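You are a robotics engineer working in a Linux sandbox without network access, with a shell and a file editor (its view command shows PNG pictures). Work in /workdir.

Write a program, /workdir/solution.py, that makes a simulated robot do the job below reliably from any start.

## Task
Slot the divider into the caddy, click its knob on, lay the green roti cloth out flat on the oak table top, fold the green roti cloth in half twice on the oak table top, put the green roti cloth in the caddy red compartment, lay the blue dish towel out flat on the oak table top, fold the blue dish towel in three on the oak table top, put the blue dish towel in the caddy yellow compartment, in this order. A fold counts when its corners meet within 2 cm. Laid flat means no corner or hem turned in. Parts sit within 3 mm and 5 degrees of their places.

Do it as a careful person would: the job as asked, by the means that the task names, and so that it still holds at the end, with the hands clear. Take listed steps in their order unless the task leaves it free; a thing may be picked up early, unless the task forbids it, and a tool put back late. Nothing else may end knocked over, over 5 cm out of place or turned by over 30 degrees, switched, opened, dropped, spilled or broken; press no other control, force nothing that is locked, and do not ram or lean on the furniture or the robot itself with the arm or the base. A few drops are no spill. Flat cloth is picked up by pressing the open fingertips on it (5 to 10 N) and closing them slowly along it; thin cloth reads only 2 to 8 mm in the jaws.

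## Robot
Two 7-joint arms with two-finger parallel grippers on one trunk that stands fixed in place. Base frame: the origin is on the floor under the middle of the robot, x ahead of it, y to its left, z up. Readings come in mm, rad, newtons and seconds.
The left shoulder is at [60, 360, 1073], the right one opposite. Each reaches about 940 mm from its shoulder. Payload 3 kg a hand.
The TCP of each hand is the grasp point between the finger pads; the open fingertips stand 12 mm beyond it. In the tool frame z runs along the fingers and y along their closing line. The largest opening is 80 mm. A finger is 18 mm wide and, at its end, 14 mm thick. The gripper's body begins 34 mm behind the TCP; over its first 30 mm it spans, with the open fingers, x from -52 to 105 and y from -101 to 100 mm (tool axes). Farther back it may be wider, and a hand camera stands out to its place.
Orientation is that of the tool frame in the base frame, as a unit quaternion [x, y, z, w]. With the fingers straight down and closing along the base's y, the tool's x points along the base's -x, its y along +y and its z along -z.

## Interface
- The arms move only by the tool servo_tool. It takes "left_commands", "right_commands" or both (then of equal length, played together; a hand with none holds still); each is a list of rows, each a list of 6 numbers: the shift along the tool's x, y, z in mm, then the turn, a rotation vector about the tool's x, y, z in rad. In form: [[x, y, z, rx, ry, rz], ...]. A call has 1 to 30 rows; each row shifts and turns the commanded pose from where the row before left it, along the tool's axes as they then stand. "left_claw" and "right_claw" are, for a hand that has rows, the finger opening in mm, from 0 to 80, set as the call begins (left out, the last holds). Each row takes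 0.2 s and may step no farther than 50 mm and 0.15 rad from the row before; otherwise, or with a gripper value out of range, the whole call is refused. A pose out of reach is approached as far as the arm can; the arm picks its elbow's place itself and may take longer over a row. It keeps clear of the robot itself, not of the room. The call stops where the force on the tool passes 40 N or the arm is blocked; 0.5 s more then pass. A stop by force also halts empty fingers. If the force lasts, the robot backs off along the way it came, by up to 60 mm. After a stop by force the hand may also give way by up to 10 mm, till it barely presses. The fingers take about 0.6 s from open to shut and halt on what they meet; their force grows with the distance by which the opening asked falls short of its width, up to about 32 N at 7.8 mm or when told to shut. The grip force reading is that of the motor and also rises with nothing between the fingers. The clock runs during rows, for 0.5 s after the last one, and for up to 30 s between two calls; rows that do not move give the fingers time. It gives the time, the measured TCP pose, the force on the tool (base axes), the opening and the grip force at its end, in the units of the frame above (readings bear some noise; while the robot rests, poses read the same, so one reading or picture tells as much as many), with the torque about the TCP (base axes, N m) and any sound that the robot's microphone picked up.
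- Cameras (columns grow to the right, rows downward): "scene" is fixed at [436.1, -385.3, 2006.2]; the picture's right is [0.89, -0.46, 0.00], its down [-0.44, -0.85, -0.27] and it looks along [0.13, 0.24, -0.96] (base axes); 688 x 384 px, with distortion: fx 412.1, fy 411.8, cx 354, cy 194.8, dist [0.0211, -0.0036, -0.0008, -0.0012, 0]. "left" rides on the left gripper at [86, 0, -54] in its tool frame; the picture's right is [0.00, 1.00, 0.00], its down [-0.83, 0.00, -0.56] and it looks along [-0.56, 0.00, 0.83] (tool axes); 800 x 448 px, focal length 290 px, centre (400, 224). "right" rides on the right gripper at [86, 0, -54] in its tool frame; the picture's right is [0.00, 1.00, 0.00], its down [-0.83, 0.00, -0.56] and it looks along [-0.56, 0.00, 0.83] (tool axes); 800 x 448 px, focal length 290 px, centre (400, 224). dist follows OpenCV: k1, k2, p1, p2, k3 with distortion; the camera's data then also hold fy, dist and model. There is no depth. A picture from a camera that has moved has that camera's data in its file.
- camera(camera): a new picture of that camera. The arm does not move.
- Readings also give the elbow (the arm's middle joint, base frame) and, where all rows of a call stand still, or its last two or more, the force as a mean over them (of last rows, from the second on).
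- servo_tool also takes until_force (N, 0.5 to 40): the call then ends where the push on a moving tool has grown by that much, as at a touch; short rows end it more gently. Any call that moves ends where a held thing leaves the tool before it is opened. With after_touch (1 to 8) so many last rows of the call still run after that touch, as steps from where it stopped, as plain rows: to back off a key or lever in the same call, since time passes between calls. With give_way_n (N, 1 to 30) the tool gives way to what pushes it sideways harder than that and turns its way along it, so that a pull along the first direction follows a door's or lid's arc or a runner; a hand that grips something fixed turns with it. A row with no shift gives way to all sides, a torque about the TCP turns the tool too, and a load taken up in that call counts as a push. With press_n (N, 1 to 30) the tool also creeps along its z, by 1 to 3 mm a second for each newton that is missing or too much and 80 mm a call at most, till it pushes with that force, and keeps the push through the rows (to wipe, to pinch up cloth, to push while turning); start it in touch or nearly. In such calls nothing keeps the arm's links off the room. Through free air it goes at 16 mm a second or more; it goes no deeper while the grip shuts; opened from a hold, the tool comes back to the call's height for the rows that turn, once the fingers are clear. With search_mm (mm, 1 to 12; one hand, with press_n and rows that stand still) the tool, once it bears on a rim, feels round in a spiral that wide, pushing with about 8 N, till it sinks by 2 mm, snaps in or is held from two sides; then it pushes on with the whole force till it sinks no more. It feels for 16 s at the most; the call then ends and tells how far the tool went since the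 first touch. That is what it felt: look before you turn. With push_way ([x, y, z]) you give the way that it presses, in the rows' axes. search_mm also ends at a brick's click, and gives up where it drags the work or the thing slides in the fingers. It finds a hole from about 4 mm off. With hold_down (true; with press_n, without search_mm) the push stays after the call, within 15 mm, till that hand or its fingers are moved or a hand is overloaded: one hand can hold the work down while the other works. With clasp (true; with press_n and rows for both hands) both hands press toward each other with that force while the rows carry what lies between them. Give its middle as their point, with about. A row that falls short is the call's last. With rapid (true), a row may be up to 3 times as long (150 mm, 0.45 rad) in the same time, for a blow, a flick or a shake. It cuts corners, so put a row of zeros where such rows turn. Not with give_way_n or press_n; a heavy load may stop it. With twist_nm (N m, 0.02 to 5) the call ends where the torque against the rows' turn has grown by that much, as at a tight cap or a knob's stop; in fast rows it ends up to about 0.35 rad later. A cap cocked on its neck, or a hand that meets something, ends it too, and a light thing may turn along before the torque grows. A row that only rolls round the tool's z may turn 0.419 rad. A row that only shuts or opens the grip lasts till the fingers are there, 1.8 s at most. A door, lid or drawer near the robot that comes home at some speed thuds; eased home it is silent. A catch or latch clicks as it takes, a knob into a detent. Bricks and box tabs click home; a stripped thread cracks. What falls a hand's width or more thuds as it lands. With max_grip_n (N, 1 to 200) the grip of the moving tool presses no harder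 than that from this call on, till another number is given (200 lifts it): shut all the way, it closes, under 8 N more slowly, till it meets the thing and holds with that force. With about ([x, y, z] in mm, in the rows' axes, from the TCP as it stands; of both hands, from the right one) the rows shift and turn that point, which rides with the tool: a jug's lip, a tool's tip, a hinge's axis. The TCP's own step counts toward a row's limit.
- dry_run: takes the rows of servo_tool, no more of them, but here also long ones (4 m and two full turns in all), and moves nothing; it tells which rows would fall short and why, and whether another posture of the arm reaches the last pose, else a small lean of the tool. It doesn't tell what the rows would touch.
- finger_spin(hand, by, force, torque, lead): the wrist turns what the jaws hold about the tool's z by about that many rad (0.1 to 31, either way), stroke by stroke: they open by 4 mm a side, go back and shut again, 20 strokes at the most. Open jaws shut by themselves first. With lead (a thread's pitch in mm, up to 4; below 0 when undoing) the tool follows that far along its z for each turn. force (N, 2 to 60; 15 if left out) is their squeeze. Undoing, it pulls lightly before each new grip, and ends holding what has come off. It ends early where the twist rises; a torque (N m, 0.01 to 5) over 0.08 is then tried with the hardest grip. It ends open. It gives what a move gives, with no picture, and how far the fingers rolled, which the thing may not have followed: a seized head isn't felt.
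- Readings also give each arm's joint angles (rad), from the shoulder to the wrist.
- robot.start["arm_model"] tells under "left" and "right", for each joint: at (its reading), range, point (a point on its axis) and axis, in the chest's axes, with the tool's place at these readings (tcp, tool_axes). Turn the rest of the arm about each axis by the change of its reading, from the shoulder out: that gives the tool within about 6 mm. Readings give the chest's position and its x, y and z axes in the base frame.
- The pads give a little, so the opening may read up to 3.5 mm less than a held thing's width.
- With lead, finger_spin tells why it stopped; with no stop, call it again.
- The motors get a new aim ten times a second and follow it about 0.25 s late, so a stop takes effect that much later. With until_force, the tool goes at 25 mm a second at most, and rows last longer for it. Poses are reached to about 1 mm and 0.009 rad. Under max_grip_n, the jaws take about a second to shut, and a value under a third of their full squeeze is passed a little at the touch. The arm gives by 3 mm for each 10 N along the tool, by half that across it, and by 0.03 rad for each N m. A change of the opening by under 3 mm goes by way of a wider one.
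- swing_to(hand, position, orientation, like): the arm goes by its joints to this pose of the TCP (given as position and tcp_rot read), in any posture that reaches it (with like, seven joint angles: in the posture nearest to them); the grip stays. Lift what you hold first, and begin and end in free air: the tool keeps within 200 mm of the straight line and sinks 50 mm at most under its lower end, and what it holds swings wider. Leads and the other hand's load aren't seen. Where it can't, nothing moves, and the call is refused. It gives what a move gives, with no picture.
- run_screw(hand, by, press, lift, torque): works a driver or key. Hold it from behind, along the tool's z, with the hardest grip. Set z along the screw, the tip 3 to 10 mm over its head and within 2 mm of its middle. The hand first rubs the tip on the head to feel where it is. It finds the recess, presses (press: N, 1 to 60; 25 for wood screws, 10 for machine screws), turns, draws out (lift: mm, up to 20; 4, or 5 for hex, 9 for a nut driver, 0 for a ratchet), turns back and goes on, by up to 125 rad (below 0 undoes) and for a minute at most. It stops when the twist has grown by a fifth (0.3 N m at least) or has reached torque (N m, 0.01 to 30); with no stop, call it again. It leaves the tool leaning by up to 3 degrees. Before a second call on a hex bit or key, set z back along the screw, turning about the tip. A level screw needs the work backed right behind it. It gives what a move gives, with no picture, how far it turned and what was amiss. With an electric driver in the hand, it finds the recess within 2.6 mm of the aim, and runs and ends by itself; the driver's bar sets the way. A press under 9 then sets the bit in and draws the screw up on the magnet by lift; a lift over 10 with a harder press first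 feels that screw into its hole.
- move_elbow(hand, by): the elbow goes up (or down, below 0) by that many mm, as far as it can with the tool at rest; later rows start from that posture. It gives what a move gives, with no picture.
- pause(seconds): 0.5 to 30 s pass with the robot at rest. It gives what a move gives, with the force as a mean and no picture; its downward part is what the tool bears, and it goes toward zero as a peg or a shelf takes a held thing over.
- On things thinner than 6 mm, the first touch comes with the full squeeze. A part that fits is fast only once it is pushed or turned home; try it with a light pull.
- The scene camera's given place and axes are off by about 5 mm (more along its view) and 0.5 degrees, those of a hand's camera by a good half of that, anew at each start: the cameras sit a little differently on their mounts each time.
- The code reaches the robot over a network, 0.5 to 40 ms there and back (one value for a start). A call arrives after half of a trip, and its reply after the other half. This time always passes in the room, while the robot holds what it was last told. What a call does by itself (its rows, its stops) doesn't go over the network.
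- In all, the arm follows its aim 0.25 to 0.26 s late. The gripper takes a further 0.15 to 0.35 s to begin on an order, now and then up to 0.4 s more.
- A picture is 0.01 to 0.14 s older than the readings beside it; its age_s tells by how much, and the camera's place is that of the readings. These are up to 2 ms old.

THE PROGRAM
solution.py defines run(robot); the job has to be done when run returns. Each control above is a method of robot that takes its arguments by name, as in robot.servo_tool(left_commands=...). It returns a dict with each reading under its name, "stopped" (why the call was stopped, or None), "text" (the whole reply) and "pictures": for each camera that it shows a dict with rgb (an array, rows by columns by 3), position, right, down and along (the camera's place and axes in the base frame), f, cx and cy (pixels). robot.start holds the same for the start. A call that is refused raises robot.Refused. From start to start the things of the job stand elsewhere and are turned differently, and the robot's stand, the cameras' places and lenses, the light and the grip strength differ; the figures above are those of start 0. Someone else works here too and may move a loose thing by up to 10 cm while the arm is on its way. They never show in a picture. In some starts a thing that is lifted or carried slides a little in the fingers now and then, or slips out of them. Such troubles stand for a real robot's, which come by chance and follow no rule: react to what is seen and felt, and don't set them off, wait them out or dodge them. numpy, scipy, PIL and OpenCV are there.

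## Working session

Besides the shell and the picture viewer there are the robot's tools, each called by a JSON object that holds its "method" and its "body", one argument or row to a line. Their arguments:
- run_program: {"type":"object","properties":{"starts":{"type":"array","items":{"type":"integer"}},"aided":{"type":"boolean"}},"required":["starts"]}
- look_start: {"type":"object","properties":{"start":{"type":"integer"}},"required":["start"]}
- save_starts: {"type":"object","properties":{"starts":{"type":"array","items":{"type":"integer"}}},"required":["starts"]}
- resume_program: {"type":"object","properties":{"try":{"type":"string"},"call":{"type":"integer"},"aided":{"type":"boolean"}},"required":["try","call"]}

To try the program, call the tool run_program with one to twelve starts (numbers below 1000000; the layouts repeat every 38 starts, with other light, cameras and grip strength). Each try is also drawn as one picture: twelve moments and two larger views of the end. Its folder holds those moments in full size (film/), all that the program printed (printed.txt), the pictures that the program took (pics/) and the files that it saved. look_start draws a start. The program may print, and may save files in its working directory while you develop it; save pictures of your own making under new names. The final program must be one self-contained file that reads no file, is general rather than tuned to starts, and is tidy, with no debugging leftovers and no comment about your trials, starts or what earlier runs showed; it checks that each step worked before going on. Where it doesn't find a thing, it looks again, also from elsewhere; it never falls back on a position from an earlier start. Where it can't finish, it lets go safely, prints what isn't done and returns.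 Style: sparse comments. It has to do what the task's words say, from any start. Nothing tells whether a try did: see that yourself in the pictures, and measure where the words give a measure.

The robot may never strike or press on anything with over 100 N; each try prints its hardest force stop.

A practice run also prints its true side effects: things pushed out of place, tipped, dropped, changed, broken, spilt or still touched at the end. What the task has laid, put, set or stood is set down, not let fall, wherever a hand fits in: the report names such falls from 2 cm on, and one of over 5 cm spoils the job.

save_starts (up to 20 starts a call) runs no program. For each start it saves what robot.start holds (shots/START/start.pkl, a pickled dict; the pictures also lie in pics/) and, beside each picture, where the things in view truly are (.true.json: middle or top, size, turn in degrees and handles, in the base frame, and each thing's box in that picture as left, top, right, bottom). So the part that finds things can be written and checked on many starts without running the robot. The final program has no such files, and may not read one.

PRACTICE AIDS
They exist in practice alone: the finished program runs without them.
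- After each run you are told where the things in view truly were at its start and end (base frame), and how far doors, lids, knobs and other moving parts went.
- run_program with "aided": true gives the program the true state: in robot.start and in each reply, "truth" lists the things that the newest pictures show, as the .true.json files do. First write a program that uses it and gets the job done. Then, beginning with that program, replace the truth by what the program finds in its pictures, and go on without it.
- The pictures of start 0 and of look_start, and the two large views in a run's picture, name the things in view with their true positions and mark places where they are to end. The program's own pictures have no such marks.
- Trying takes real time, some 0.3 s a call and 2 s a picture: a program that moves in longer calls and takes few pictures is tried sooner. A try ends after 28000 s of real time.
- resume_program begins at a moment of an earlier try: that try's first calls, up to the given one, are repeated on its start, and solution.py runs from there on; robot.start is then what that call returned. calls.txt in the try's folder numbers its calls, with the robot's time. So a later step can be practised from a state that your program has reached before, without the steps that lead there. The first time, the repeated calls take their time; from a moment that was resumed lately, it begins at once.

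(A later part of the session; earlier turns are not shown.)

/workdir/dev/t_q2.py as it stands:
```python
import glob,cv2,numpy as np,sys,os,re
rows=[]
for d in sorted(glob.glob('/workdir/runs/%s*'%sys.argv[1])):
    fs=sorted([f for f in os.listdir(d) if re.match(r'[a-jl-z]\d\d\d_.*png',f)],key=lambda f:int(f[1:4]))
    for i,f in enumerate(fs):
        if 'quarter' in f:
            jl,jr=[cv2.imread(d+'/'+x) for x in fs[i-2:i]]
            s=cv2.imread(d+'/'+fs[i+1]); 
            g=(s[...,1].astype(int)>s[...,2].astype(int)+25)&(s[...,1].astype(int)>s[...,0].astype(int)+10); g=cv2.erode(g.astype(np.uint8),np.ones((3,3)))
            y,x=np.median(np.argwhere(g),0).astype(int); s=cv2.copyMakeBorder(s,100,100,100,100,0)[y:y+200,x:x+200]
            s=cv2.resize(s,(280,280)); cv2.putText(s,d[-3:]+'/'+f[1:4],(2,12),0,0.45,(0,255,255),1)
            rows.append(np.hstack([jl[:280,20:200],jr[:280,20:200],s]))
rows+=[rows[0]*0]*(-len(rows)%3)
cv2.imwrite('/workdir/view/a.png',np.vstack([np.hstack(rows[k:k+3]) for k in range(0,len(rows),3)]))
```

```bash
cd /workdir; python dev/t_q2.py 050_; cat dev/p4_fold.py; cat dev/p5_main.py
```

```text
class Folder(Linen):
    """What the folding and stowing of both cloths have in common."""
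    done = slack = 0

    def roomy(self, poses):
        return all(self.bench.room(p + HAND @ R.T, hollow=True) > 3 for p, R in poses)

    def choose(self, plans, lean):
        """Of plans, each two points to pinch and a route from there, the first in reach: its grips, stops and sweep."""
        for ends, route in plans:
            for left, right in sorted((ends, ends[::-1]), key=lambda e: abs(wrap(heading(e[0] - e[1]) - 1.4))):
                centre, angle, span = (left + right) / 2, wrap(heading(left - right) - 1.5) + 1.5, norm(left - right)
                stops = -0.45 < angle < 3.4 and route(centre, angle)
                for first, splay in ((0, 0), (0, 0.12), (0, 0.22), (0.06, 0.12), (0.11, 0.22)) if stops else ():
                    grips = {h: self.grip(h, p, angle + math.pi * (h == 'left'), max(first, lean, splay_for(angle, span))) for h, p in zip(HANDS, (left, right))}
                    sweep = partial(self.sweep, span, splay=max(splay, lean))
                    poses = sweep([(centre, angle, 0, 0)] + stops)
                    if (all(grips.values()) and self.roomy(pose for both in poses for pose in both.values())
                            and self.arms.can(above(grips, 110), above(grips, 0), *poses)):
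                        log('lift', centre, angle * 57.3, span, first * 100, splay * 100, stops[-1][3])  #dbg
                        return grips, [(centre, angle, 0, 0)] + stops, sweep
                    log('no', all(grips.values()), self.roomy(pose for both in poses for pose in both.values()))  #dbg
        raise Trouble('it is out of reach')

    def lift(self, q, plans, tries, lean=0.0, **how):
        """Pinch with both hands, looking again after a miss; gives the stops to come and their sweep."""
        for opening, inset in tries:
            grips, stops, sweep = self.choose(plans(q, opening, inset), lean)
            self.peek = 1  #dbg
            if self.pinch(grips, opening, **how):
                self.peek = 0  #dbg
                return stops, sweep
            self.peek = 0  #dbg
            s = self.survey(370)
            q = s.quad()[0]
            draw(s, 'again'); print('[', *np.int32(sides_of(q)), ']', end=' ')  #dbg
        raise Trouble('the pinch would not take')

    def tidy(self, s, size, under, over):
        """The corners of a folded cloth, whose outline tells by how much its plies miss each other."""
        q, dents = s.quad()
        print('[', *np.int32(sides_of(q)), 'd%d' % dents.max(), 's%d' % max(map(s.stagger, q)), ']', end=' ')  #dbg
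        draw(s, 'fold')  #dbg
        excess = np.sort(sides_of(q)) - np.repeat(size, 2)
        stagger = max(map(s.stagger, q)) if size == PACKET['green'] else 0
        if max(stagger / 2 - 11, dents.max() - 15, -excess.min() - under, excess.max() - over) > self.slack:
            raise Trouble('its corners do not meet (outline %d, %d, %d, %d mm)' % tuple(sides_of(q)))
        return q

    def bay(self, x=0.0, y=0.0):
        return self.bench.inside(x, np.mean(BAY[self.colour]) + y, 0)[:2]

    def look_into_bay(self):
        """A view of the compartment from above, and whether the caddy was found in it."""
        view = self.look_down('right', self.bay(0, -25), 300, 1.57)
        return view, self.bench.refit(view)

    def put_in(self, q):
        if not self.look_into_bay()[1]:
            self.bench.find_caddy()
            self.look_into_bay()
        self.stow(q)
        self.last = self.bay()
        self.arms.move(self.arms.rise(150))
        self.arms.move({'left': PARK['left']})
        view, _ = self.look_into_bay()
        across = np.repeat(BAY[self.colour] + vec(2, -2), 2)
        fence = np.array([self.bench.inside(x * (HALF[0] - WALL - 2), y, 0)[:2] for x, y in zip((-1, 1, 1, -1), across)])
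        s = Sheet(view, self.colour, np.maximum(self.bay() - 300, self.table - TABLE + 10), self.bay() + 300, TOP + FLOOR + 4, fence)
        if not s.area:
            raise Trouble('it is not in its compartment')
        self.tidy(s, PACKET[self.colour], 20, self.spill)

    def put_away(self, heap):
        """Lay flat, fold and stow; whatever goes wrong on the way, start over."""
        for attempt in range(TRIES):
            self.done, self.slack = 0, attempt
            flat = self.flatten(heap or attempt > 0, attempt > 0)
            try:
                self.done = 1
                packet = self.fold(flat)
                self.done = 2
                self.put_in(packet)
                self.done = 3
                print('t%d' % self.arms.read['clock'])  #dbg
                return
            except Trouble as reason:
                self.recover()
                if attempt == TRIES - 1:
                    raise
                print(f'Starting over with the {self.colour} cloth: {reason}')


class Roti(Folder):
    colour, spill = 'green', 16

    def fold(self, q):
        return self.quarter(self.halve(q))

    def free_corner(self, h, hem, out, side):
        """The corner of the half that has been laid down, and by how much its edges are out of true."""
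        fence = np.array([hem + x * out + y * side for x, y in ((-90, 0), (100, 0), (100, 230), (-90, 230))])
        s = Sheet(self.arms.look(h), self.colour, hem - 260, hem + 260, TOP + 2, fence)
        if not s.area:
            return hem + 145 * side, math.inf
        draw(s, 'free' + h[0], [hem + 145 * side])  #dbg
        q, dents = s.quad()
        k = np.argmax(q @ (side - out))
        skew = unit(q[k - 1] - q[k]) @ unit(q[(k + 1) % 4] - q[k])
        return q[k], max(dents.max(), 55 * abs(skew)) + 20 * (not s.whole)

    def halve(self, q):
        """Hang the cloth up by a hem, lay its lower half down, turn back and lay the held corners on the free ones.
        The lower hem is left showing a little, so that the fingers can bear on both plies for the next fold."""
        a, size, bearing, tab = self.arms, SIZE[self.colour][0], 0.2, 34
        out = perp(way(bearing))
        hang, fold = size - tab, size / 2 - tab
        hem = vec(max(575, self.edge + 165), np.clip(self.border + 90, 50, 100))

        def back(hem, angle):
            arc = (-0.04, 1.05, 0), (0.29, 0.88, 0), (0.61, 0.58, 0.1), (0.83, 0.36, 0.25), (1, 0.22, 0.5)
            return [(hem + (size / 2 - 2 - x * (fold - 1)) * perp(way(angle)), angle, z * fold, -tilt) for x, z, tilt in arc]

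        def route(drag, centre, angle):
            inward = unit(q.mean(0) - centre)
            up = [(centre + x * inward, angle, z, 0) for x, z in ((20, 70), (110, hang + 45))]
            down = (-53 - drag, 45), (-53 - drag, 14), (72 - drag, -14), (72, -30), (177, -119)
            return perp(way(angle)) @ inward > 0 and up + [(hem + x * out, bearing, hang + z, 0) for x, z in down] + back(hem, bearing)

        def plans(q, opening, inset):
            share = 1 - (tab - opening / 2) / size
            return [(crease(q, k - 1, share, inset), partial(route, drag)) for drag in (100, 60, 20) for k in (1, 0, 3, 2)]
        stops, sweep = self.lift(q, plans, ((40, 22), (36, 26), (40, 30)), thickest=6.5)
        a.move(*sweep(stops[:4]), step=32)
        a.hold(HANDS, 4)
        a.move(*sweep(stops[3:8]), step=32)
        (left, flaw), (right, other) = (self.free_corner(h, hem, out, SIDE[h] * way(bearing)) for h in HANDS)
        print('(%.0f %.0f L%d o%d,%d s%d)' % (flaw, other, norm(left - right), *(np.array([left, right]) - hem) @ out, ((left + right) / 2 - hem) @ way(bearing)), end=' ')  #dbg
        straight = max(flaw - 13, other - 13, abs(norm(left - right) - size) - 11) < self.slack
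        rest = back((left + right) / 2, heading(left - right)) if straight else [(hem + 262 * out, bearing, 25, 0.5)]
        a.play(a.route(sweep(stops[7:8] + rest), 24))
        say(a, 'laid')  #dbg
        a.hold(HANDS, 2, claw=56)
        self.last = hem + out * size / 4
        if not straight:
            raise Trouble('its lower half would not lie straight')
        return self.tidy(self.survey(370), (145, 290), 12, 15)

    def raise_ridge(self, grips, opening):
        """Narrow jaws start the crease on its line, from the closed side on; the right hand then straddles its open end."""
        a, (left, _), (right, R) = self.arms, grips['left'], grips['right']
        inner, outer = {'right': (left + 104 * unit(right - left), R)}, {'right': (right, R)}
        self.touch({**grips, **inner}, NARROW)
        a.move(above(inner, 16))
        self.press(['left'], 8, level=True)
        for closed in (4, 9, 16, 26):
            a.hold(['left'], claw=NARROW - closed, press_n=8)
        a.feel(above(inner, 5), 5)
        self.press(grips, 10, level=True)
        spy(self, 'Z_a')  #dbg
        for closed in (4, 8, 14):
            a.hold(grips, claw={'right': NARROW - closed}, press_n=10)
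        spy(self, 'Z_b', ['right'])  #dbg
        a.move(above(inner, 14))
        a.move(above(outer, 14), claw=opening, step=10)
        a.feel(above(outer, 5), 5)

    def quarter(self, q):
        """Lift the halved cloth by its middle line and lay it down dragging."""
        a, end = self.arms, vec(max(450, self.edge + 45), self.border + 70)

        def plans(q, opening, inset):
            hang = (SIZE[self.colour][0] - NARROW) / 2
            down = (250, hang + 35), (250, hang + 14), (120, hang - 20), (45, 30), (30, 14)
            route = lambda centre, angle: [(centre, angle, hang + 35, 0)] + [(end + (x, 0), math.pi / 2, z, 0) for x, z in down]
            return [(crease(q, int(sides_of(q)[1] > sides_of(q)[0]), 0.5, inset), route)]
        tries = (56, 9), (50, 11), (44, 9)
        stops, sweep = self.lift(q, plans, tries, 0.17, steps=SLOWLY[:6], thickest=6.5, approach=self.raise_ridge)
        a.move(*sweep(stops[:3]), step=26)
        a.hold(HANDS, 3)
        a.move(*sweep(stops[2:]), step=26)
        a.hold(HANDS, 3, claw=70)
        self.last = end + (72, 0)
        s = self.survey(280)
        closeups(self, s.quad()[0], 'quarter', [vec(-1, 0), perp(way(0.2))])  #dbg
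        return self.tidy(s, PACKET[self.colour], 12, 13)

    def stowing(self, q, sense, facing, back, tilt):
        """The grip at the packet's last crease, the poses that bring it over its compartment and those that lay it in."""
        a, hang = self.arms, 109
        ahead, inward = sense * self.bench.caddy[1][:2, 0], perp(unit(q[0] - q[3]))
        p = (q[0] + q[3]) / 2 + 14 * inward
        yaw = heading(sense * ahead) + facing * math.pi / 2
        lifted = lambda t, height: a.stretched('right', over(p + t * hang * inward, height), tool(yaw + heading(-inward) - heading(ahead)))
        inside = lambda x, height, lean: a.stretched('right', over(self.bay(sense * x), height), tool(yaw, lean, heading(ahead)))
        down = (-back, hang + 70, -0.3), (-back, hang + 20, -0.3), (-5, hang - 8, -0.2), (64, 46, tilt / 2), (85, 30, tilt)
        return lifted(0, 0), [lifted(0.55, 57), lifted(0.85, hang + 130), inside(-back, hang + 130, -0.3)], [inside(*stop) for stop in down]

    def stow(self, q):
        """Pinch all plies with the right hand and lay the packet into its compartment, dragging."""
        a = self.arms
        a.move(a.rise(), {'left': ASIDE['left'], 'right': PARK['right']})
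        for back, tilt, sense, facing in itertools.product((120, 95, 60), (0.4, 0.2), (1, -1), (1, -1)):
            grip, carry, down = self.stowing(q, sense, facing, back, tilt)
            poses = [(grip[0] + 110 * UP, grip[1]), grip] + carry + down
            if (all(abs(a.roll('right', p, R)) < 2.7 and a.spare('right', p, R) > 0 for p, R in poses)
                    and self.roomy([grip] + [pose for pair in zip(down, down[1:]) for pose in a.line('right', *pair, 25)])
                    and a.can(*[{'right': pose} for pose in poses])):
                break
        else:
            raise Trouble('its compartment is out of reach')
        log('stow', back, tilt, sense, facing)  #dbg
        self.peek = 1  #dbg
        if not self.pinch({'right': (grip[0][:2], grip[1])}, 46, SLOWLY[:5], perp(unit(q[0] - q[3]))):
            raise Trouble('the pinch missed')
        self.peek = 0  #dbg
        a.move(*[{'right': pose} for pose in carry], step=28)
        a.hold(['right'], 3)
        a.move(*[{'right': pose} for pose in down], step=22)
        a.hold(['right'], 3, claw=56)


class Towel(Folder):
    colour, spill = 'blue', 19

    def fold(self, q):
        """The crease one third along is carried over to the far hem, which leaves three plies."""
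        def plans(q, opening, inset):
            hem = (q[1] + q[2]) / 2

            def arc(c, angle):
                ahead, r = unit(hem - c), (norm(hem - c) + 7 - opening) / 2
                return [(c + ahead * r * (1 - math.cos(t)), angle, (r + 12) * math.sin(t) ** 0.9, 0)
                        for t in np.linspace(0, math.pi, 11)[1:-1]] + [(c + ahead * 2 * r, angle, 14, 0)]
            return [(crease(q, 0, 1 / 3, inset), arc)]
        stops, sweep = self.lift(q, plans, ((58, 18), (46, 22), (64, 16), (50, 18)), steps=SLOWLY[:5], thickest=5.5)
        self.arms.move(*sweep(stops), step=26)
        self.arms.hold(HANDS, 3, claw=66)
        self.last = (q[1] + q[2] + q.mean(0)) / 3
        return self.tidy(self.survey(360), PACKET[self.colour], 16, 18)

    def stow(self, q):
        """Pinch all plies at the near side, turn, and draw the packet in over the caddy's rim."""
        a, turned = self.arms, heading(self.bench.caddy[1][:, 0]) + math.pi

        def route(tilts, centre, angle):
            inward = unit(q.mean(0) - centre)
            down = (210, 185), (140, 115), (60, 88), (18, 67), (-19, 52), (-26, 38)
            up = [(centre + x * inward, angle, z, 0) for x, z in ((55, 55), (70, 185))]
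            return perp(way(angle)) @ inward < 0 and up + [(self.bay(0, y), turned, z, tilts) for y, z in down]

        def plans(q, opening, inset):
            ends = crease(q, 0, inset / sides_of(q)[0], sides_of(q)[3] / 2 - 104)
            return [(ends, partial(route, vec(*tilts))) for tilts in ((0.35, 0.35), (0.35, 0.15), (0.2, 0.15), (0.2, 0))]
        stops, sweep = self.lift(q, plans, ((60, 21), (60, 24)), steps=SLOWLY, still=unit(q[1] + q[2] - q[0] - q[3]))
        a.move(*sweep(stops[:4]), step=28)
        a.hold(HANDS, 2)
        spy(self, 'hang')  #dbg
        a.move(*sweep(stops[3:]), step=22)
        spy(self, 'down')  #dbg
        a.hold(HANDS, 3, claw=56)


STEPS = ('slot the divider', 'click the knob on',
         'lay the roti cloth flat', 'fold the roti cloth', 'put the roti cloth into the red compartment',
         'lay the towel flat', 'fold the towel', 'put the towel into the yellow compartment')


def withdraw(arms):
    """Set down whatever is held, and take the hands up and away."""
    for h in HANDS:
        if GENTLY + 0.2 < arms.width(h) < 30:
            arms.play(arms.route([{h: (over(arms.aim[h][0], 12), arms.aim[h][1])}], 10), until_force=4)
            arms.hold([h], 3, claw=50)
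    arms.play(arms.route([arms.rise(200)]))


def run(robot):
    arms = Arms(robot)
    bench, cloths, fitted = Bench(arms), [], 0
    try:
        bench.survey()
        for fit in (bench.slot_divider, bench.click_knob):
            fit()
            fitted += 1
        print('rigid t%d' % arms.read['clock'], end=' ')  #dbg
        roti, towel = cloths = Roti(bench), Towel(bench)
        roti.fetch()
        towel.set_aside()
        roti.put_away(heap=False)
        towel.put_away(heap=True)
    except Exception as reason:
        print(f'Not done ({reason}):', '; '.join(STEPS[fitted + sum(cloth.done for cloth in cloths):]))
    withdraw(arms)
```

View /workdir/view/a.png

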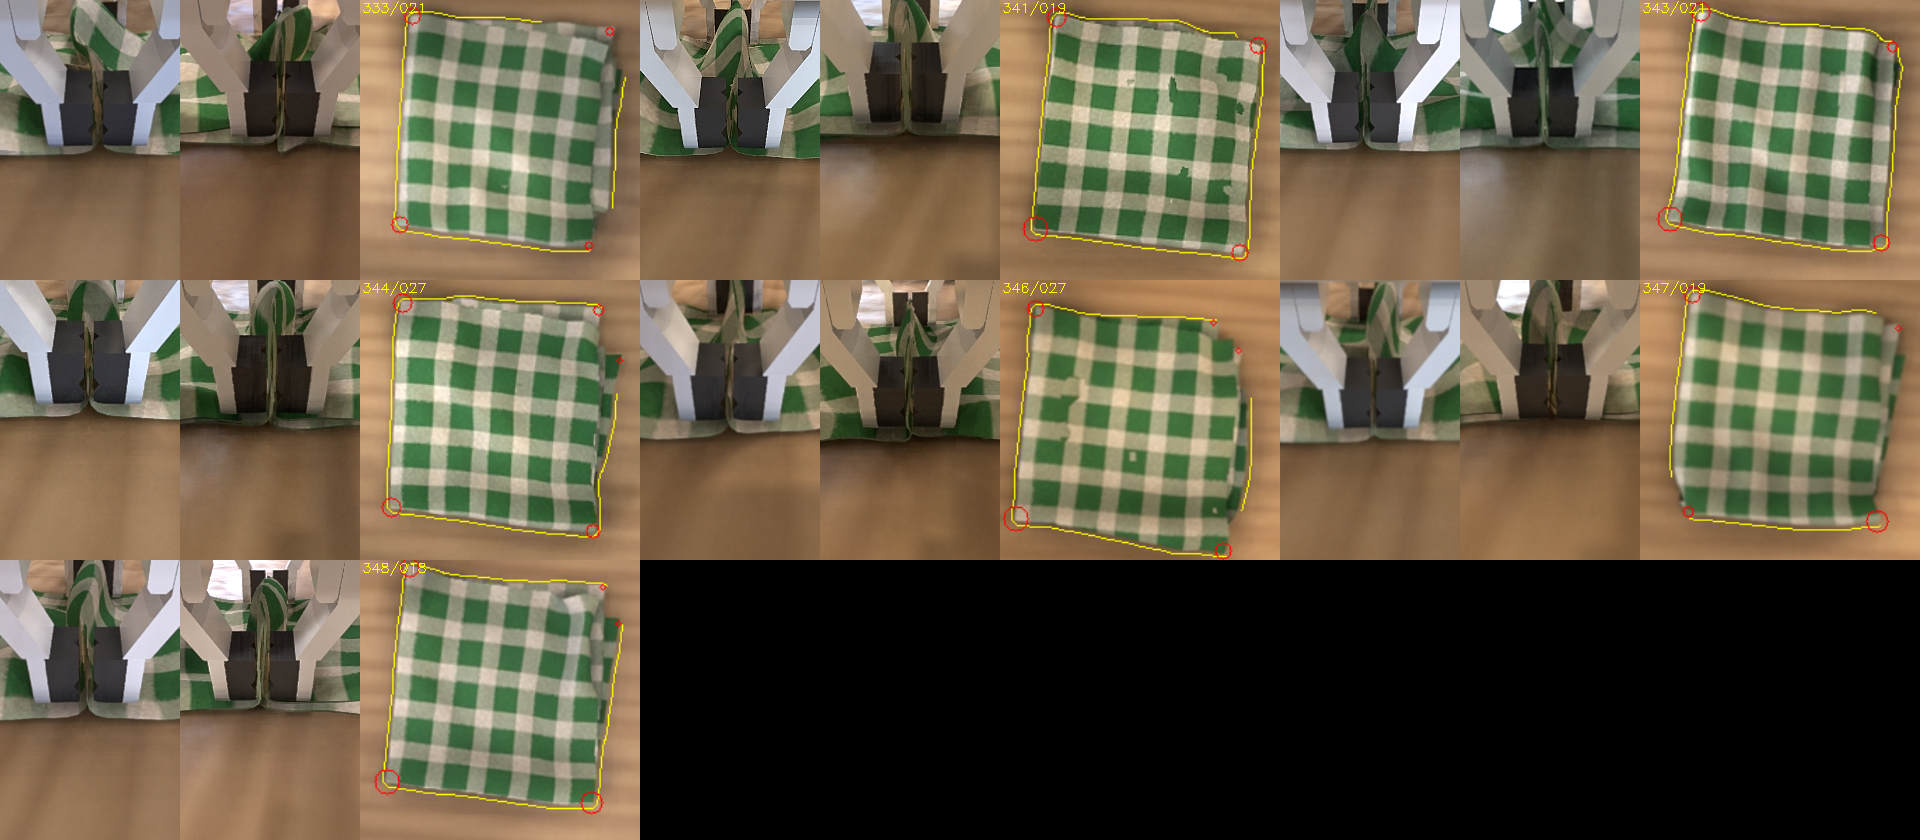

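```bash
cd /workdir; cat dev/p3_cloth.py
```

```text
SIZE = {'green': (290.0, 290.0), 'blue': (253.0, 382.0)}
PACKET = {'green': (145.0, 145.0), 'blue': (127.0, 253.0)}
BAY = {'green': (WALL - HALF[1], SLOT - BOARD[1]), 'blue': (SLOT + BOARD[1], HALF[1] - WALL)}
INNER, OUTER = 385.0, 785.0
ASIDE = {'left': (vec(500, 540, 980), tool(-0.9)), 'right': (vec(330, -760, 980), tool(-0.3))}
GENTLY, NARROW, DEEP = 1.0, 43.5, 26
SLOWLY = (4, 4, 6, 8, 10, 10, 10)
LIFTS, TRIES, PATIENCE = 30, 8, 1900


def sides_of(q):
    return np.linalg.norm(q - np.roll(q, -1, 0), axis=1)


def crease(q, side, share, inset):
    """Two points on the line that cuts this side of a quadrangle, and the opposite one, at that share."""
    q = np.roll(q, -side, 0)
    a, b = q[0] + share * (q[1] - q[0]), q[3] + share * (q[2] - q[3])
    inset = min(inset, (norm(b - a) - 116) / 2)
    return [a + inset * unit(b - a), b - inset * unit(b - a)]


def splay_for(angle, span):
    """How far two hands lean apart so that one arm clears the other."""
    return 0.17 * np.clip((abs(math.cos(angle)) - 0.35) / 0.3, 0, 1) * (span < 310)


def over(xy, height):
    return at(xy, TOP + TIP + height)


def above(grips, height):
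    return {h: (over(p, height), R) for h, (p, R) in grips.items()}


class Frame:
    """A place on the table for a cloth: u runs away from the robot, v to the left."""

    def __init__(self, centre, angle):
        self.centre, self.u = np.array(centre, float), way(angle)
        self.v = perp(self.u)

    def point(self, along, across):
        return self.centre + along * self.u + across * self.v


class Linen:
    """Finding a cloth and laying it out flat."""
    colour = None

    def __init__(self, bench):
        self.bench, self.arms, self.table = bench, bench.arms, bench.table
        self.edge, self.border = self.table[0] - TABLE[0] + 10, self.table[1] - 10
        if bench.holder:
            end = bench.holder[0] + 110 * lengthways(bench.holder)
            self.border = max(self.border, end[1] + 35 if end[0] < 830 else -math.inf)
        self.last = self.table + vec(-60, 290)
        self.trail = vec(0, 0)

    def recover(self):
        """Set down whatever is held, and bring both arms back to their plain posture."""
        a = self.arms
        held = [h for h in HANDS if GENTLY + 0.2 < a.width(h) < 15]
        if held:
            drop = min(a.aim[h][0][2] for h in held) - TOP - 35
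            a.play(a.route([a.shifted(held, -UP * max(drop - 75, 0))], 30))
            a.feel(a.shifted(held, -UP * np.clip(drop, 1, 75)), 5)
        a.hold(HANDS, 2, claw=60)
        a.play(a.route([a.rise()]))
        for h in HANDS:
            a.play(a.route([{h: (at(a.aim[h][0], TOP + 250), a.aim[h][1])}]))
            a.untwist(h, *PARK[h])

    def look_down(self, h, xy, height, yaw=0.0):
        a = self.arms
        a.move(a.rise(), {h: a.nearer(h, *eye(at(xy - 15 * way(yaw), TOP + height), tool(yaw, -0.35))), OTHER[h]: PARK[OTHER[h]]}, claw=80)
        a.relax()
        return a.look(h)

    def survey(self, height=430):
        """The cloth's outline from above, from elsewhere if it is not wholly in sight."""
        xy, seen = self.last, []
        elsewhere = [self.table + p for p in ((-150, 300), (-150, -300), (100, 250), (100, -300))]
        while len(seen) < 3:
            view = self.look_down('left' if xy[1] > self.table[1] - 80 else 'right', xy, height + 40 * len(seen))
            lo, hi = np.maximum(self.table - TABLE + 10, xy - 420), np.minimum(self.table + TABLE - 10, xy + 420)
            s = Sheet(view, self.colour, lo, hi, TOP + 2)
            if s.area:
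                seen.append(s)
                xy = s.middle
                if s.whole:
                    break
            elif elsewhere:
                xy = elsewhere.pop(0)
            else:
                raise Trouble('it is not in sight')
        self.last = s.middle
        return s

    def touch(self, grips, opening):
        a = self.arms
        a.move(a.rise(), above(grips, 110), above(grips, 60), claw=opening)
        a.move(above(grips, 40), above(grips, 24))
        a.feel(above(grips, 5), 5)

    def press(self, hands, newtons, level=False):
        """Bear down; with level, rock each hand till its two fingertips share the load."""
        a, rock = self.arms, dict.fromkeys(hands, 0.0)
        for _ in range(5):
            a.play({h: [(a.aim[h][0], turn(a.aim[h][1][:, 0], rock[h]) @ a.aim[h][1])] * 4 for h in hands}, press_n=newtons)
            bias = {h: 2000 * a.aim[h][1][:, 0] @ a.read[h + '_moment'] / (newtons * (a.width(h) + 14)) * level for h in hands}
            rock = {h: b * (0.008 + 0.008 * min(abs(b), 1)) for h, b in bias.items()}
            log('rock', *[np.r_[a.force(h)[2], 100 * bias[h]] for h in hands])  #dbg
            if all(a.force(h)[2] > 0.6 * newtons and abs(bias[h]) < 0.3 for h in hands):
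                return

    def pinch(self, grips, opening, steps=(), still=(0, 0), thinnest=(0.2, 0.2), thickest=26, approach=None):
        """Press on the cloth and close, first by small steps, in which the finger toward `still` stays put.
        True if each hand has a fold of cloth that is not wedged; else the fingers smooth it out again."""
        a = self.arms
        (approach or self.touch)(grips, opening)
        self.press(grips, 8, level=bool(steps))
        if approach: spy(self, 'Z_c', ['right'])  #dbg
        for step, closed in zip(steps, np.cumsum(steps)):
            claw = {h: opening - closed for h in grips if a.width(h) > opening - closed + 3}
            a.play(a.route([a.shifted(grips, at(still, 0) * step / 2)]), claw=claw, press_n=8)
            if approach and closed == 14: spy(self, 'Z_d', ['right'])  #dbg
        for _ in range(2):
            if a.hold(grips, 3, claw=GENTLY, press_n=8):
                break
        say(a, 'pinch')  #dbg
        log('widths', opening, [a.width(h) for h in grips])  #dbg
        if getattr(self, 'peek', 0): jaws(self, grips); print('w', *[a.width(h) for h in grips], end=' ')  #dbg
        if all(GENTLY + least < a.width(h) < thickest for h, least in zip(HANDS, thinnest) if h in grips):
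            return True
        print('MISS', end=' ')  #dbg
        a.hold(grips, 4, claw=opening, press_n=6)
        return False

    def usable(self, h, p, R, opening=40):
        a, q = self.arms, over(p, 3)
        fingers = [vec(x, side * (opening / 2 + y), TIP) for x in (-9, 9) for y in (0, 14) for side in (-1, 1)] + [vec(0, y, TIP) for y in (-10, 0, 10)]
        return (a.spare(h, q, R) > 2 and a.radius(h, q) > 340 and abs(a.roll(h, q, R)) < 2.75 and p[0] > self.edge + 8
                and self.bench.room(q + np.vstack([HAND, fingers]) @ R.T + self.on_floor(p) * 6 * UP, hollow=True) > 1)

    def on_floor(self, p):
        caddy = self.bench.caddy
        return (abs((at(p, 0) - caddy[0]) @ caddy[1])[:2] < HALF).all()

    def grip(self, h, p, yaw, splay=0.0):
        """A pose for a pinch at p, leaning about the closing line if reach or the caddy call for it."""
        for lean in (splay, 0, -0.15, 0.15, -0.3, 0.3, -0.45):
            if self.usable(h, p, tool(yaw, lean)):
                return p, tool(yaw, lean)

    def pair(self, points, ways):
        """Share two grips out between the hands; each camera looks along its way."""
        for hands in (HANDS, HANDS[::-1]):
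            gap = (points[0] - points[1]) * SIDE[hands[0]]
            if gap[1] > -40 and norm(gap) > 130 + 60 * unit(gap)[0] ** 2:
                grips = {h: self.grip(h, p, heading(d), splay_for(heading(gap), norm(gap))) for h, p, d in zip(hands, points, ways)}
                if all(grips.values()):
                    return grips

    def options(self, s, inset):
        """Ways to lift the cloth by two points: score, grips, the way into the cloth, its length that way, kind."""
        n, (short, long) = len(s.rim), SIZE[s.colour]
        edge = lambda k: s.rim[k % n] + inset * s.inward[k % n]
        margin = lambda span: int(np.clip(span / 2 - 101, 17, 38))
        sides = lambda k, m: (long, short) if s.lengthwise[(k + np.arange(m)) % n].mean() > 0.5 else (short, long)
        for k0, m in s.hems:
            i, j = (k0 + margin(m)) % n, (k0 + m - margin(m)) % n
            grips = self.pair([edge(i), edge(j)], [s.along[(i + 5) % n], -s.along[j - 5]])
            if grips:
                body, (full, hang) = perp(unit(s.rim[j] - s.rim[i])), sides(k0, m)
                share = min(m / full, 1.0)
                score = 230 + 370 * share + 150 * share * (s.square_at(k0) + s.square_at(k0 + m)) - 50 * body @ self.trail
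                yield score, grips, body, hang, 'hem'
        for c in s.corners:
            for d in s.corners:
                u, gap = unit(d.point - c.point), norm(d.point - c.point)
                if c.square * d.square > 0.07 and c.ways[1] @ u > 0.8 and d.ways[0] @ u < -0.8:
                    full, hang = sides(c.k, (d.k - c.k) % n)
                    grips = -60 < gap - full < 15 and self.pair([edge(c.k + margin(gap)), edge(d.k - margin(gap))], [c.ways[1], d.ways[0]])
                    if grips:
                        yield 330 + 500 * math.sqrt(c.square * d.square) - 50 * perp(u) @ self.trail, grips, perp(u), hang, 'hem'
        for c, d in itertools.permutations(s.corners, 2):
            u, gap = unit(d.point - c.point), norm(d.point - c.point)
            for sense, hem in zip((-1, 1), c.ways):
                full, hang = sides(c.k + min(0, 40 * sense), 40)
                if c.square > 0.15 and hem @ u > 0.85 and 0.6 < gap / full < 1.04:
                    grips = self.pair([edge(c.k + sense * 22), d.point + (inset + DEEP) * d.inward], [hem, d.inward])
                    if grips:
                        yield 330 + 200 * math.sqrt(c.square) + 100 * gap / full * (hem @ u) ** 4, grips, sense * perp(u), hang, 'next'
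        for k0, m in s.hems:
            for end, d in ((k0, 1), (k0 + m, -1)):
                k = (end + d * min(m - 14, 110)) % n
                for c in s.corners:
                    p, q = edge(k), c.point + (inset + DEEP) * c.inward
                    reach = norm(c.point - s.rim[end % n])
                    grips = norm(q - p) > 200 and self.pair([p, q], [s.along[k] * np.sign(s.along[k] @ (q - p)), c.inward])
                    if grips:
                        body = perp(unit(q - p)) * np.sign(perp(q - p) @ s.inward[k])
                        score = 170 * s.square_at(end) + 100 * c.square + min(m, 124) + 0.5 * min(reach, 380) - max(reach - 390, 0)
                        yield score, grips, body, 0.45 * (short + long), 'skew'

    def place(self, length, width):
        """Where a cloth of this size lies best within reach of both hands."""
        def room(f):
            gaps = [f.point(-length / 2, -width / 2)[0] - self.edge - 5]
            for h in HANDS:
                for end in (-1, 1):
                    r = self.arms.radius(h, f.point(end * (length / 2 - 10), SIDE[h] * (width / 2 - 18)))
                    gaps += [r - INNER, OUTER - r]
            return min(gaps + [25]) - 20 * abs(heading(f.u) + 0.1) - abs(f.centre[0] - 590) / 50
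        return max((Frame((x, self.border + (width * math.cos(t) + length * math.sin(t)) / 2), -t)
                    for x in range(500, 720, 10) for t in np.arange(0, 0.6, 0.05)), key=room)

    def duo(self, centre, angle, span, height, tilt=0.0, splay=0.0):
        """Both hands on a line, the left one toward angle, their fingers tilted about it."""
        splay = max(splay, splay_for(angle, span))
        turned = lambda h, t: turn(at(way(angle), 0), t) @ tool(angle + math.pi * (h == 'left'), splay)
        return {h: self.arms.stretched(h, over(centre + SIDE[h] * span / 2 * way(angle), height), turned(h, t), 0.3)
                for h, t in zip(HANDS, np.broadcast_to(tilt, 2))}

    def sweep(self, span, stops, splay=0.0):
        """Poses for both hands through stops of centre, angle, height and tilt."""
        poses = []
        for now, stop in zip(stops, stops[1:]):
            n = int(abs(stop[1] - now[1]) / 0.13) + 1
            for t in np.arange(1, n + 1) / n:
                centre, angle, height, tilt = (x + (y - x) * t for x, y in zip(now, stop))
                poses.append(self.duo(centre, angle, span, height, tilt, splay))
        return poses

    def abreast(self, f, along, span, height, tilt=0.0):
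        return self.duo(f.point(along, 0), heading(f.v), span, height, tilt, 0.15 * (span < 170))

    def within(self, f, along, span, height):
        a = self.arms
        while abs(along) > 5 and any(a.spare(h, p, R) < 5 or a.radius(h, p) < INNER - 25 - height / 5 for h, (p, R) in self.abreast(f, along, span, height).items()):
            along -= 5 * np.sign(along)
        return along

    def spread(self, grips, body, length, misses, turn_over):
        """Lift by two grips, pull taut, shake and lay down dragging, maybe other side up; None if out of reach."""
        a = self.arms
        gap = grips['left'][0] - grips['right'][0]
        span, hang, angle = norm(gap) - 10, length - 30, wrap(heading(gap) - 1.5) + 1.5
        ahead, top = -1 if (perp(gap) @ body < 0) != turn_over else 1, hang + 45
        f = self.place(length, np.clip(span + 95, 257, SIZE[self.colour][1]))
        middle = self.within(f, -ahead * 60, span + 150, top)
        centre = grips['right'][0] + gap / 2
        lift = [above(grips, 70)] + self.sweep(span, [(centre, angle, 70, 0), (centre, angle, 130, 0), (f.point(middle, 0), heading(f.v), top, 0)], 0.15 * (span < 170))
        if not a.can(above(grips, 110), above(grips, 0), *lift):
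            return None
        if not self.pinch(grips, 40 + 8 * misses):
            return False
        a.move(*lift, step=40)
        a.feel(self.abreast(f, middle, span + 150, top), 2.5)
        was = span  #dbg
        span = norm(a.pose('left')[0] - a.pose('right')[0]) - 5
        log('spread', ahead, was, span); log('w', a.width('left'), a.width('right'))  #dbg
        f = self.place(length, np.clip(span + 85, 257, SIZE[self.colour][1]))
        self.last = f.centre
        end = self.within(f, ahead * (length / 2 - 32), span, 0)
        start = self.within(f, end - ahead * (hang + 100), span, top)
        a.move(self.abreast(f, start, span, top))
        a.move(*[self.abreast(f, start + ahead * d, span, top) for d in (110, 0, 110, 0, 0, 0, 0, 0)], step=140, rapid=True)
        graze = np.clip(abs(end - start) - hang + 35, 30, 120)
        a.move(self.abreast(f, start, span, hang + 14), self.abreast(f, start + ahead * graze, span, hang - 14),
               self.abreast(f, end - ahead * 15, span, 38, -0.2 * ahead), self.abreast(f, end, span, 25, -0.5 * ahead), step=36)
        say(a, 'laid')  #dbg
        a.hold(HANDS, 2, claw=56)
        # The rear fingers wipe the hem forward, or it may fall back onto the cloth.
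        if turn_over:
            a.play(a.route([self.abreast(f, end + ahead * x, span, z) for x, z in ((5, 20), (5, 8), (25, 5), (70, 5))], 16), claw=80)
        else:
            a.play(a.route([a.shifted(HANDS, at(45 * ahead * f.u, 0))], 23))
        self.trail = -ahead * f.u
        return True

    def brush(self, q, k, gap):
        """Pin the cloth behind a turned-up corner with one finger and brush it open with the other; False if out of reach."""
        a, out = self.arms, -unit(unit(q[k - 1] - q[k]) + unit(q[k - 3] - q[k]))
        pin, openings = q[k] - (2 * gap + 18) * out, np.linspace(3, min(2 * gap + 14, 80), 6)
        heel = lambda R, opening: turn(at(perp(out), 0), -1.3 / (opening + 21)) @ R
        for h, side in itertools.product(sorted(HANDS, key=lambda h: abs(a.radius(h, pin) - 570)), (1, -1)):
            grip = self.grip(h, pin + out * openings[-1] / 2, heading(out) + side * math.pi / 2)
            start = grip and {h: (pin, heel(grip[1], 3))}
            if grip and self.usable(h, *start[h]) and a.can({OTHER[h]: PARK[OTHER[h]]}, above(start, 110), above(start, 0), above({h: grip}, 0)):
                break
        else:
            return False
        a.move(a.rise(), {OTHER[h]: PARK['right'] if h == 'left' else ASIDE['left']})
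        self.touch(start, 3)
        self.press([h], 7)
        spy(self, 'brush', [h])  #dbg
        for opening in openings[1:]:
            a.play({h: [(at(pin + out * opening / 2, a.aim[h][0][2]), heel(grip[1], opening))]}, claw=opening, press_n=7)
        spy(self, 'brush', [h])  #dbg
        a.play({h: [(a.aim[h][0], turn(at(perp(out), 0), 0.01) @ grip[1])] * 4}, press_n=7)
        return True

    def holds(self, s, misses, inmost):
        """Single grips on the cloth, the best first: behind its corners and other tips, then on any part of it."""
        tips = s.corners + [Corner(s, k) for k in range(0, len(s.rim), 30) if s.bend[k] > 0.2]
        tips.sort(key=lambda c: -c.square - norm(c.point - s.middle) / 150 - (c in s.corners))
        for c in [] if inmost else tips[misses // 2:]:
            yield c.point + (14 + DEEP - 10 * (misses % 2)) * c.inward, heading(-c.inward)
        depth = ndimage.distance_transform_edt(s.mask)[::14, ::14]
        for k in np.argsort(-depth.ravel())[misses:(depth > 8).sum()]:
            for yaw in (1.57, 0):
                yield s.lo + 14 * vec(*np.unravel_index(k, depth.shape))[::-1], yaw

    def trawl(self, s, start, end, misses=0, inmost=False):
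        """Lift by one point and lay down dragging, that point first; the right hand fetches it from afar."""
        a = self.arms
        for h in HANDS if s.middle[1] > self.table[1] - 60 else ['right']:
            if h == 'right':
                start, end = vec(start[0], self.border - 20), vec(start[0], self.border + 170)
            ahead = heading(end - start)
            for p, yaw in self.holds(s, misses, inmost):
                flip = min((0, math.pi), key=lambda flip: max(abs(a.roll(h, at(q, 0), tool(y + flip))) for q, y in ((p, yaw), (start, ahead), (end, ahead))))
                grip = self.grip(h, p, yaw + flip)
                if grip:
                    break
            else:
                continue
            draw(s, 'one', [p])  #dbg
            print('one' + h[0], end=' ')  #dbg
            a.move(a.rise(), {OTHER[h]: PARK['right'] if h == 'left' else ASIDE['left']})
            if not self.pinch({h: grip}, 34 if inmost else 42):
                return False
            hang = math.hypot(*SIZE[s.colour]) - 40
            pose = lambda xy, height: {h: a.stretched(h, over(xy, height), tool(ahead + flip), 0.35 if height < 100 else 0.6)}
            lift = [pose((2 * p + s.middle) / 3, 200)] if h == 'left' else [a.rise(), pose(p, hang + 90)]
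            a.move(*lift, pose(start, hang + (40 if h == 'left' else 90)), step=40)
            a.hold([h], 2)
            a.move(pose(start, hang), pose(end + 30 * unit(start - end), 22), pose(end, 10), step=40)
            say(a, 'laid')  #dbg
            a.hold([h], 2, claw=50)
            self.trail, self.last = vec(0, 0), (start + end) / 2
            return True
        raise Trouble('it is out of reach')

    def trawl_across(self, s, misses=0, inmost=False):
        x = max(self.edge + 130, 470)
        return self.trawl(s, vec(x, self.border - 60), vec(x, self.border + (330 if self.colour == 'green' else 390)), misses, inmost)

    def fetch(self):
        """Draw the cloth out across the working place."""
        try:
            self.trawl_across(self.survey())
        except Trouble:
            self.recover()

    def set_aside(self):
        """Move the cloth to the table's left end if it lies where another is to be worked on."""
        y = self.table[1] + TABLE[1] - 100
        for misses in range(6):
            try:
                s = self.survey()
                if not ((s.rim[:, 1] < self.border + 360) & (s.rim[:, 0] < 800)).any():
                    return
                self.trawl(s, vec(max(430, self.edge + 50), y), vec(830, y), misses, inmost=misses in (2, 4))
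            except Trouble:
                self.recover()

    def flaws(self, s):
        """By how much the outline falls short of the cloth's full shape: at its worst side, and at each corner."""
        q, dents = s.quad()
        sides = sides_of(q) if sides_of(q)[0] < sides_of(q)[1] else np.roll(sides_of(q), 1)
        short = np.tile(SIZE[s.colour], 2) - sides
        blunt = np.linalg.norm(s.rim[:, None] - q, axis=2).min(0)
        print('|', s.area // 1000, end=' ')  #dbg
        if s.area > 0.85 * np.prod(SIZE[s.colour]): print('d%d g%d s%d' % (dents.max(), blunt.max(), short.max()), end=' ')  #dbg
        log('survey', s.colour, s.area, sides_of(q), dents, s.hems, [(int(c.k), round(c.square, 2)) for c in s.corners])  #dbg
        return max(dents.max() * (dents.max() > blunt.max() + 3), short.max() - 3, (short[:2] + short[2:]).max() / 2), blunt

    def flatten(self, heap, packet=False):
        """Lift and lay the cloth again and again till all four hems and corners show; gives the corners."""
        full, best, stalls, misses, brushed, allowed = np.prod(SIZE[self.colour]), 0, 0, 0, 0, 9
        for _ in range(LIFTS):
            if self.arms.read['clock'] > PATIENCE:
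                break
            try:
                s = self.survey()
                (short, blunt), q = self.flaws(s), s.quad()[0]
                flaw, crosswise = max(short, blunt.max()), sides_of(q)[1] > sides_of(q)[0] + 60
                if flaw < allowed and not crosswise:
                    draw(s, 'flat')  #dbg
                    return q
                nearly = s.area > 0.82 * full
                ear = q[blunt.argmax()] if nearly and short < 25 and allowed < blunt.max() < 50 else None
                if ear is not None and blunt.max() < 34 and blunt.sum() < brushed - 4 and self.brush(q, blunt.argmax(), blunt.max()):
                    draw(s, 'brush'); print('BRUSH', end=' ')  #dbg
                    brushed = blunt.sum()
                    continue
                stalls, brushed = 0 if s.area > 1.06 * best else stalls + (not misses), 0 if ear is None else math.inf
                best, allowed = max(best, s.area), min(allowed + 0.6 * (flaw < 20), 13)

                def merit(option):
                    score, grips, body, length, _ = option
                    if ear is not None:
                        score += min(norm(p - ear) for p, _ in grips.values())
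                    if stalls % 4 == 3:
                        return score - 200 * nearly * abs(body[0])
                    return score + length * (4 if flaw < 20 else 1.5 * nearly)
                options = sorted(self.options(s, 14 + 4 * misses), key=merit, reverse=True)
                if heap or not nearly and stalls > 1 or stalls > 7 or misses > 2:
                    options = [o for o in options if o[0] > 650 and heap and s.area > 0.55 * full]
                done = None
                for _, grips, body, length, kind in options[:5]:
                    done = self.spread(grips, body, length, misses, turn_over=ear is not None)
                    if done is not None:
                        print(kind + 'X' * int(ear is not None), end=' ')  #dbg
                        draw(s, kind, [p for p, R in grips.values()])  #dbg
                        break
                else:
                    done, best = self.trawl_across(s, misses, heap and packet), 0
                misses, heap = 0 if done else (misses + 1) % 6, heap and not done
            except Trouble as e:
                print('TROUBLE', e, end=' ')  #dbg
                self.recover()
        raise Trouble('it would not lie flat')
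```

```bash
cd /workdir; cat dev/t_pk.py; cat dev/t_v.py; python dev/t_pk.py green 050_; cp view/a.png view/b.png; ls runs/050_start344
```

```text
exec(open('/workdir/dev/t_opt.py').read().split("if __name__")[0])
import re
def packets(d,col):
    n=0; cad=None; lines=open(d+'/log.txt').read().split('\n')
    for i,l in enumerate(lines):
        if l.startswith('caddy ') : x=re.findall(r'-?[0-9.]+',l); cad=(np.array(x[:3],float),m.turn(m.UP,float(x[3])/573)); table=cad[0][:2]+[150,328]
        if l.startswith('look') and cad is not None:
            n=int(l.split()[1]); v=view(d,n); h=v.origin[2]-730
            if v.axes[2,2]>-0.9 or not 250<h<400 or v.width<70: continue
            fence=None; z=732; c=v.hit(np.array([400,200]),732)[:2]
            if lines[i+1].startswith('refit'):
                x=re.findall(r'-?[0-9.]+',lines[i+1]); C=(np.array(x[:3],float)/10,m.turn(m.UP,float(x[3])/573))
                fence=np.array([(C[0]+C[1]@m.vec(x*145,y,0))[:2] for x,y in zip((-1,1,1,-1),np.repeat(m.BAY[col]+m.vec(2,-2),2))]); z=739.5
            try: s=m.Sheet(v,col,np.maximum(table-m.TABLE+10,c-300),np.minimum(table+m.TABLE-10,c+300),z,fence)
            except m.Trouble: continue
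            if s.area and 0.85<s.area/np.prod(m.PACKET[col])<1.35 and (fence is not None or c[1]>table[1]-80) and s.quad()[1].max()<45: yield n,v,s,z,fence is not None
col=sys.argv[1]; ims=[]
for r in sys.argv[2:]:
  for d in sorted(glob.glob(f'/workdir/runs/{r}*')):
    for n,v,s,z,inside in packets(d,col):
        q,dents=s.quad(); sp=[]; tips=[]
        for k in range(4):
            out=m.heading(-m.unit(q[k-1]-q[k])-m.unit(q[k-3]-q[k])); t=[s.rim[np.argmax(s.rim@m.way(out+e))] for e in (-0.42,0.42)]; tips+=t; sp.append(s.stagger(q[k]))
        g=np.linalg.norm(s.rim[:,None]-q,axis=2).min(0)
        H=np.ptp(s.rim,axis=0).max()/2+14; lo=(s.rim.min(0)+s.rim.max(0))/2-H; S=330 if col=='green' else 495; cell=2*H/S
        im=np.ascontiguousarray(v.plan(lo,lo+2*H+1,z,cell)[0][:S,:S,::-1]); im=np.clip(im*(215/np.percentile(im,97)),0,255).astype(np.uint8)
        for p in tips: cv2.circle(im,tuple(int(x) for x in (p-lo)/cell),2,(255,0,255),-1)
        im=np.ascontiguousarray(im.transpose(1,0,2)[::-1,::-1])
        cv2.line(im,(5,6),(5+int(20/cell),6),(0,255,255),2)
        cv2.putText(im,'%s/%d d%d g%d sp%s %s'%(d.split('start')[1],n,dents.max(),g.max(),','.join('%d'%x for x in sp),' '.join('%d'%x for x in m.sides_of(q))),(2,S-4),0,0.4,(0,255,255),1); ims.append(im)
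N=6 if col=='green' else 4
ims+=[ims[0]*0]*(-len(ims)%N)
cv2.imwrite('/workdir/view/a.png',np.vstack([np.hstack(ims[k:k+N]) for k in range(0,len(ims),N)]))
import glob,cv2,numpy as np,sys,os
rows=[]
for V in '012':
  for f in sorted(glob.glob('/workdir/runs/049_*/p*_V%s_a_l.png'%V)):
    d,n=os.path.dirname(f),int(os.path.basename(f)[1:4]); g=lambda k:cv2.imread(glob.glob(d+'/p%03d_*'%(n+k))[0])
    im=np.hstack([g(0)[20:200,325:475],g(1)[0:180,295:505],g(2)[0:180,320:480],g(3)[0:180,360:440]])
    im=cv2.resize(im,None,fx=1.1,fy=1.1); im=(255*(im/255.)**0.75).astype(np.uint8)
    cv2.putText(im,'V%s %s/%d'%(V,d[-3:],n),(2,192),0,0.45,(0,255,255),1); rows.append(im)
N=len(rows)//3
cv2.imwrite('/workdir/view/a.png',np.hstack([np.vstack(rows[k*N:k*N+N]) for k in range(3)]))
c027_quarter.png
calls.txt
film
film.png
j007_jaws_l.png
j008_jaws_r.png
j017_jaws_l.png
j018_jaws_r.png
j025_jaws_l.png
j026_jaws_r.png
j029_jaws_r.png
k001_right.pkl
k002_left.pkl
k003_left.pkl
k004_right.pkl
k005_left.pkl
k006_right.pkl
k007_right.pkl
k008_right.pkl
k009_right.pkl
k010_left.pkl
k011_left.pkl
k012_left.pkl
k013_right.pkl
k014_right.pkl
k015_left.pkl
k016_right.pkl
k017_left.pkl
k018_right.pkl
k019_left.pkl
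k020_left.pkl
k021_left.pkl
k022_left.pkl
k023_left.pkl
k024_left.pkl
k025_left.pkl
k026_left.pkl
k027_left.pkl
k028_left.pkl
k029_right.pkl
k030_left.pkl
k031_right.pkl
k032_left.pkl
k033_left.pkl
k034_right.pkl
k035_right.pkl
k036_right.pkl
k037_right.pkl
k038_left.pkl
k039_right.pkl
k040_left.pkl
k041_left.pkl
k042_right.pkl
k043_right.pkl
k044_right.pkl
k045_right.pkl
k046_left.pkl
k047_right.pkl
k048_left.pkl
k049_left.pkl
k050_right.pkl
k051_right.pkl
k052_right.pkl
log.txt
p012_Z_a_l.png
p013_Z_a_r.png
p014_Z_b_r.png
p015_Z_c_r.png
p016_Z_d_r.png
p020_Z_a_l.png
p021_Z_a_r.png
p022_Z_b_r.png
p023_Z_c_r.png
p024_Z_d_r.png
pics
printed.txt
s001_one.png
s002_one.png
s003_next.png
s004_skew.png
s005_hem.png
s006_flat.png
s009_freel.png
s010_freer.png
s011_fold.png
s019_again.png
s028_fold.png
s030_fold.png
solution.py
```

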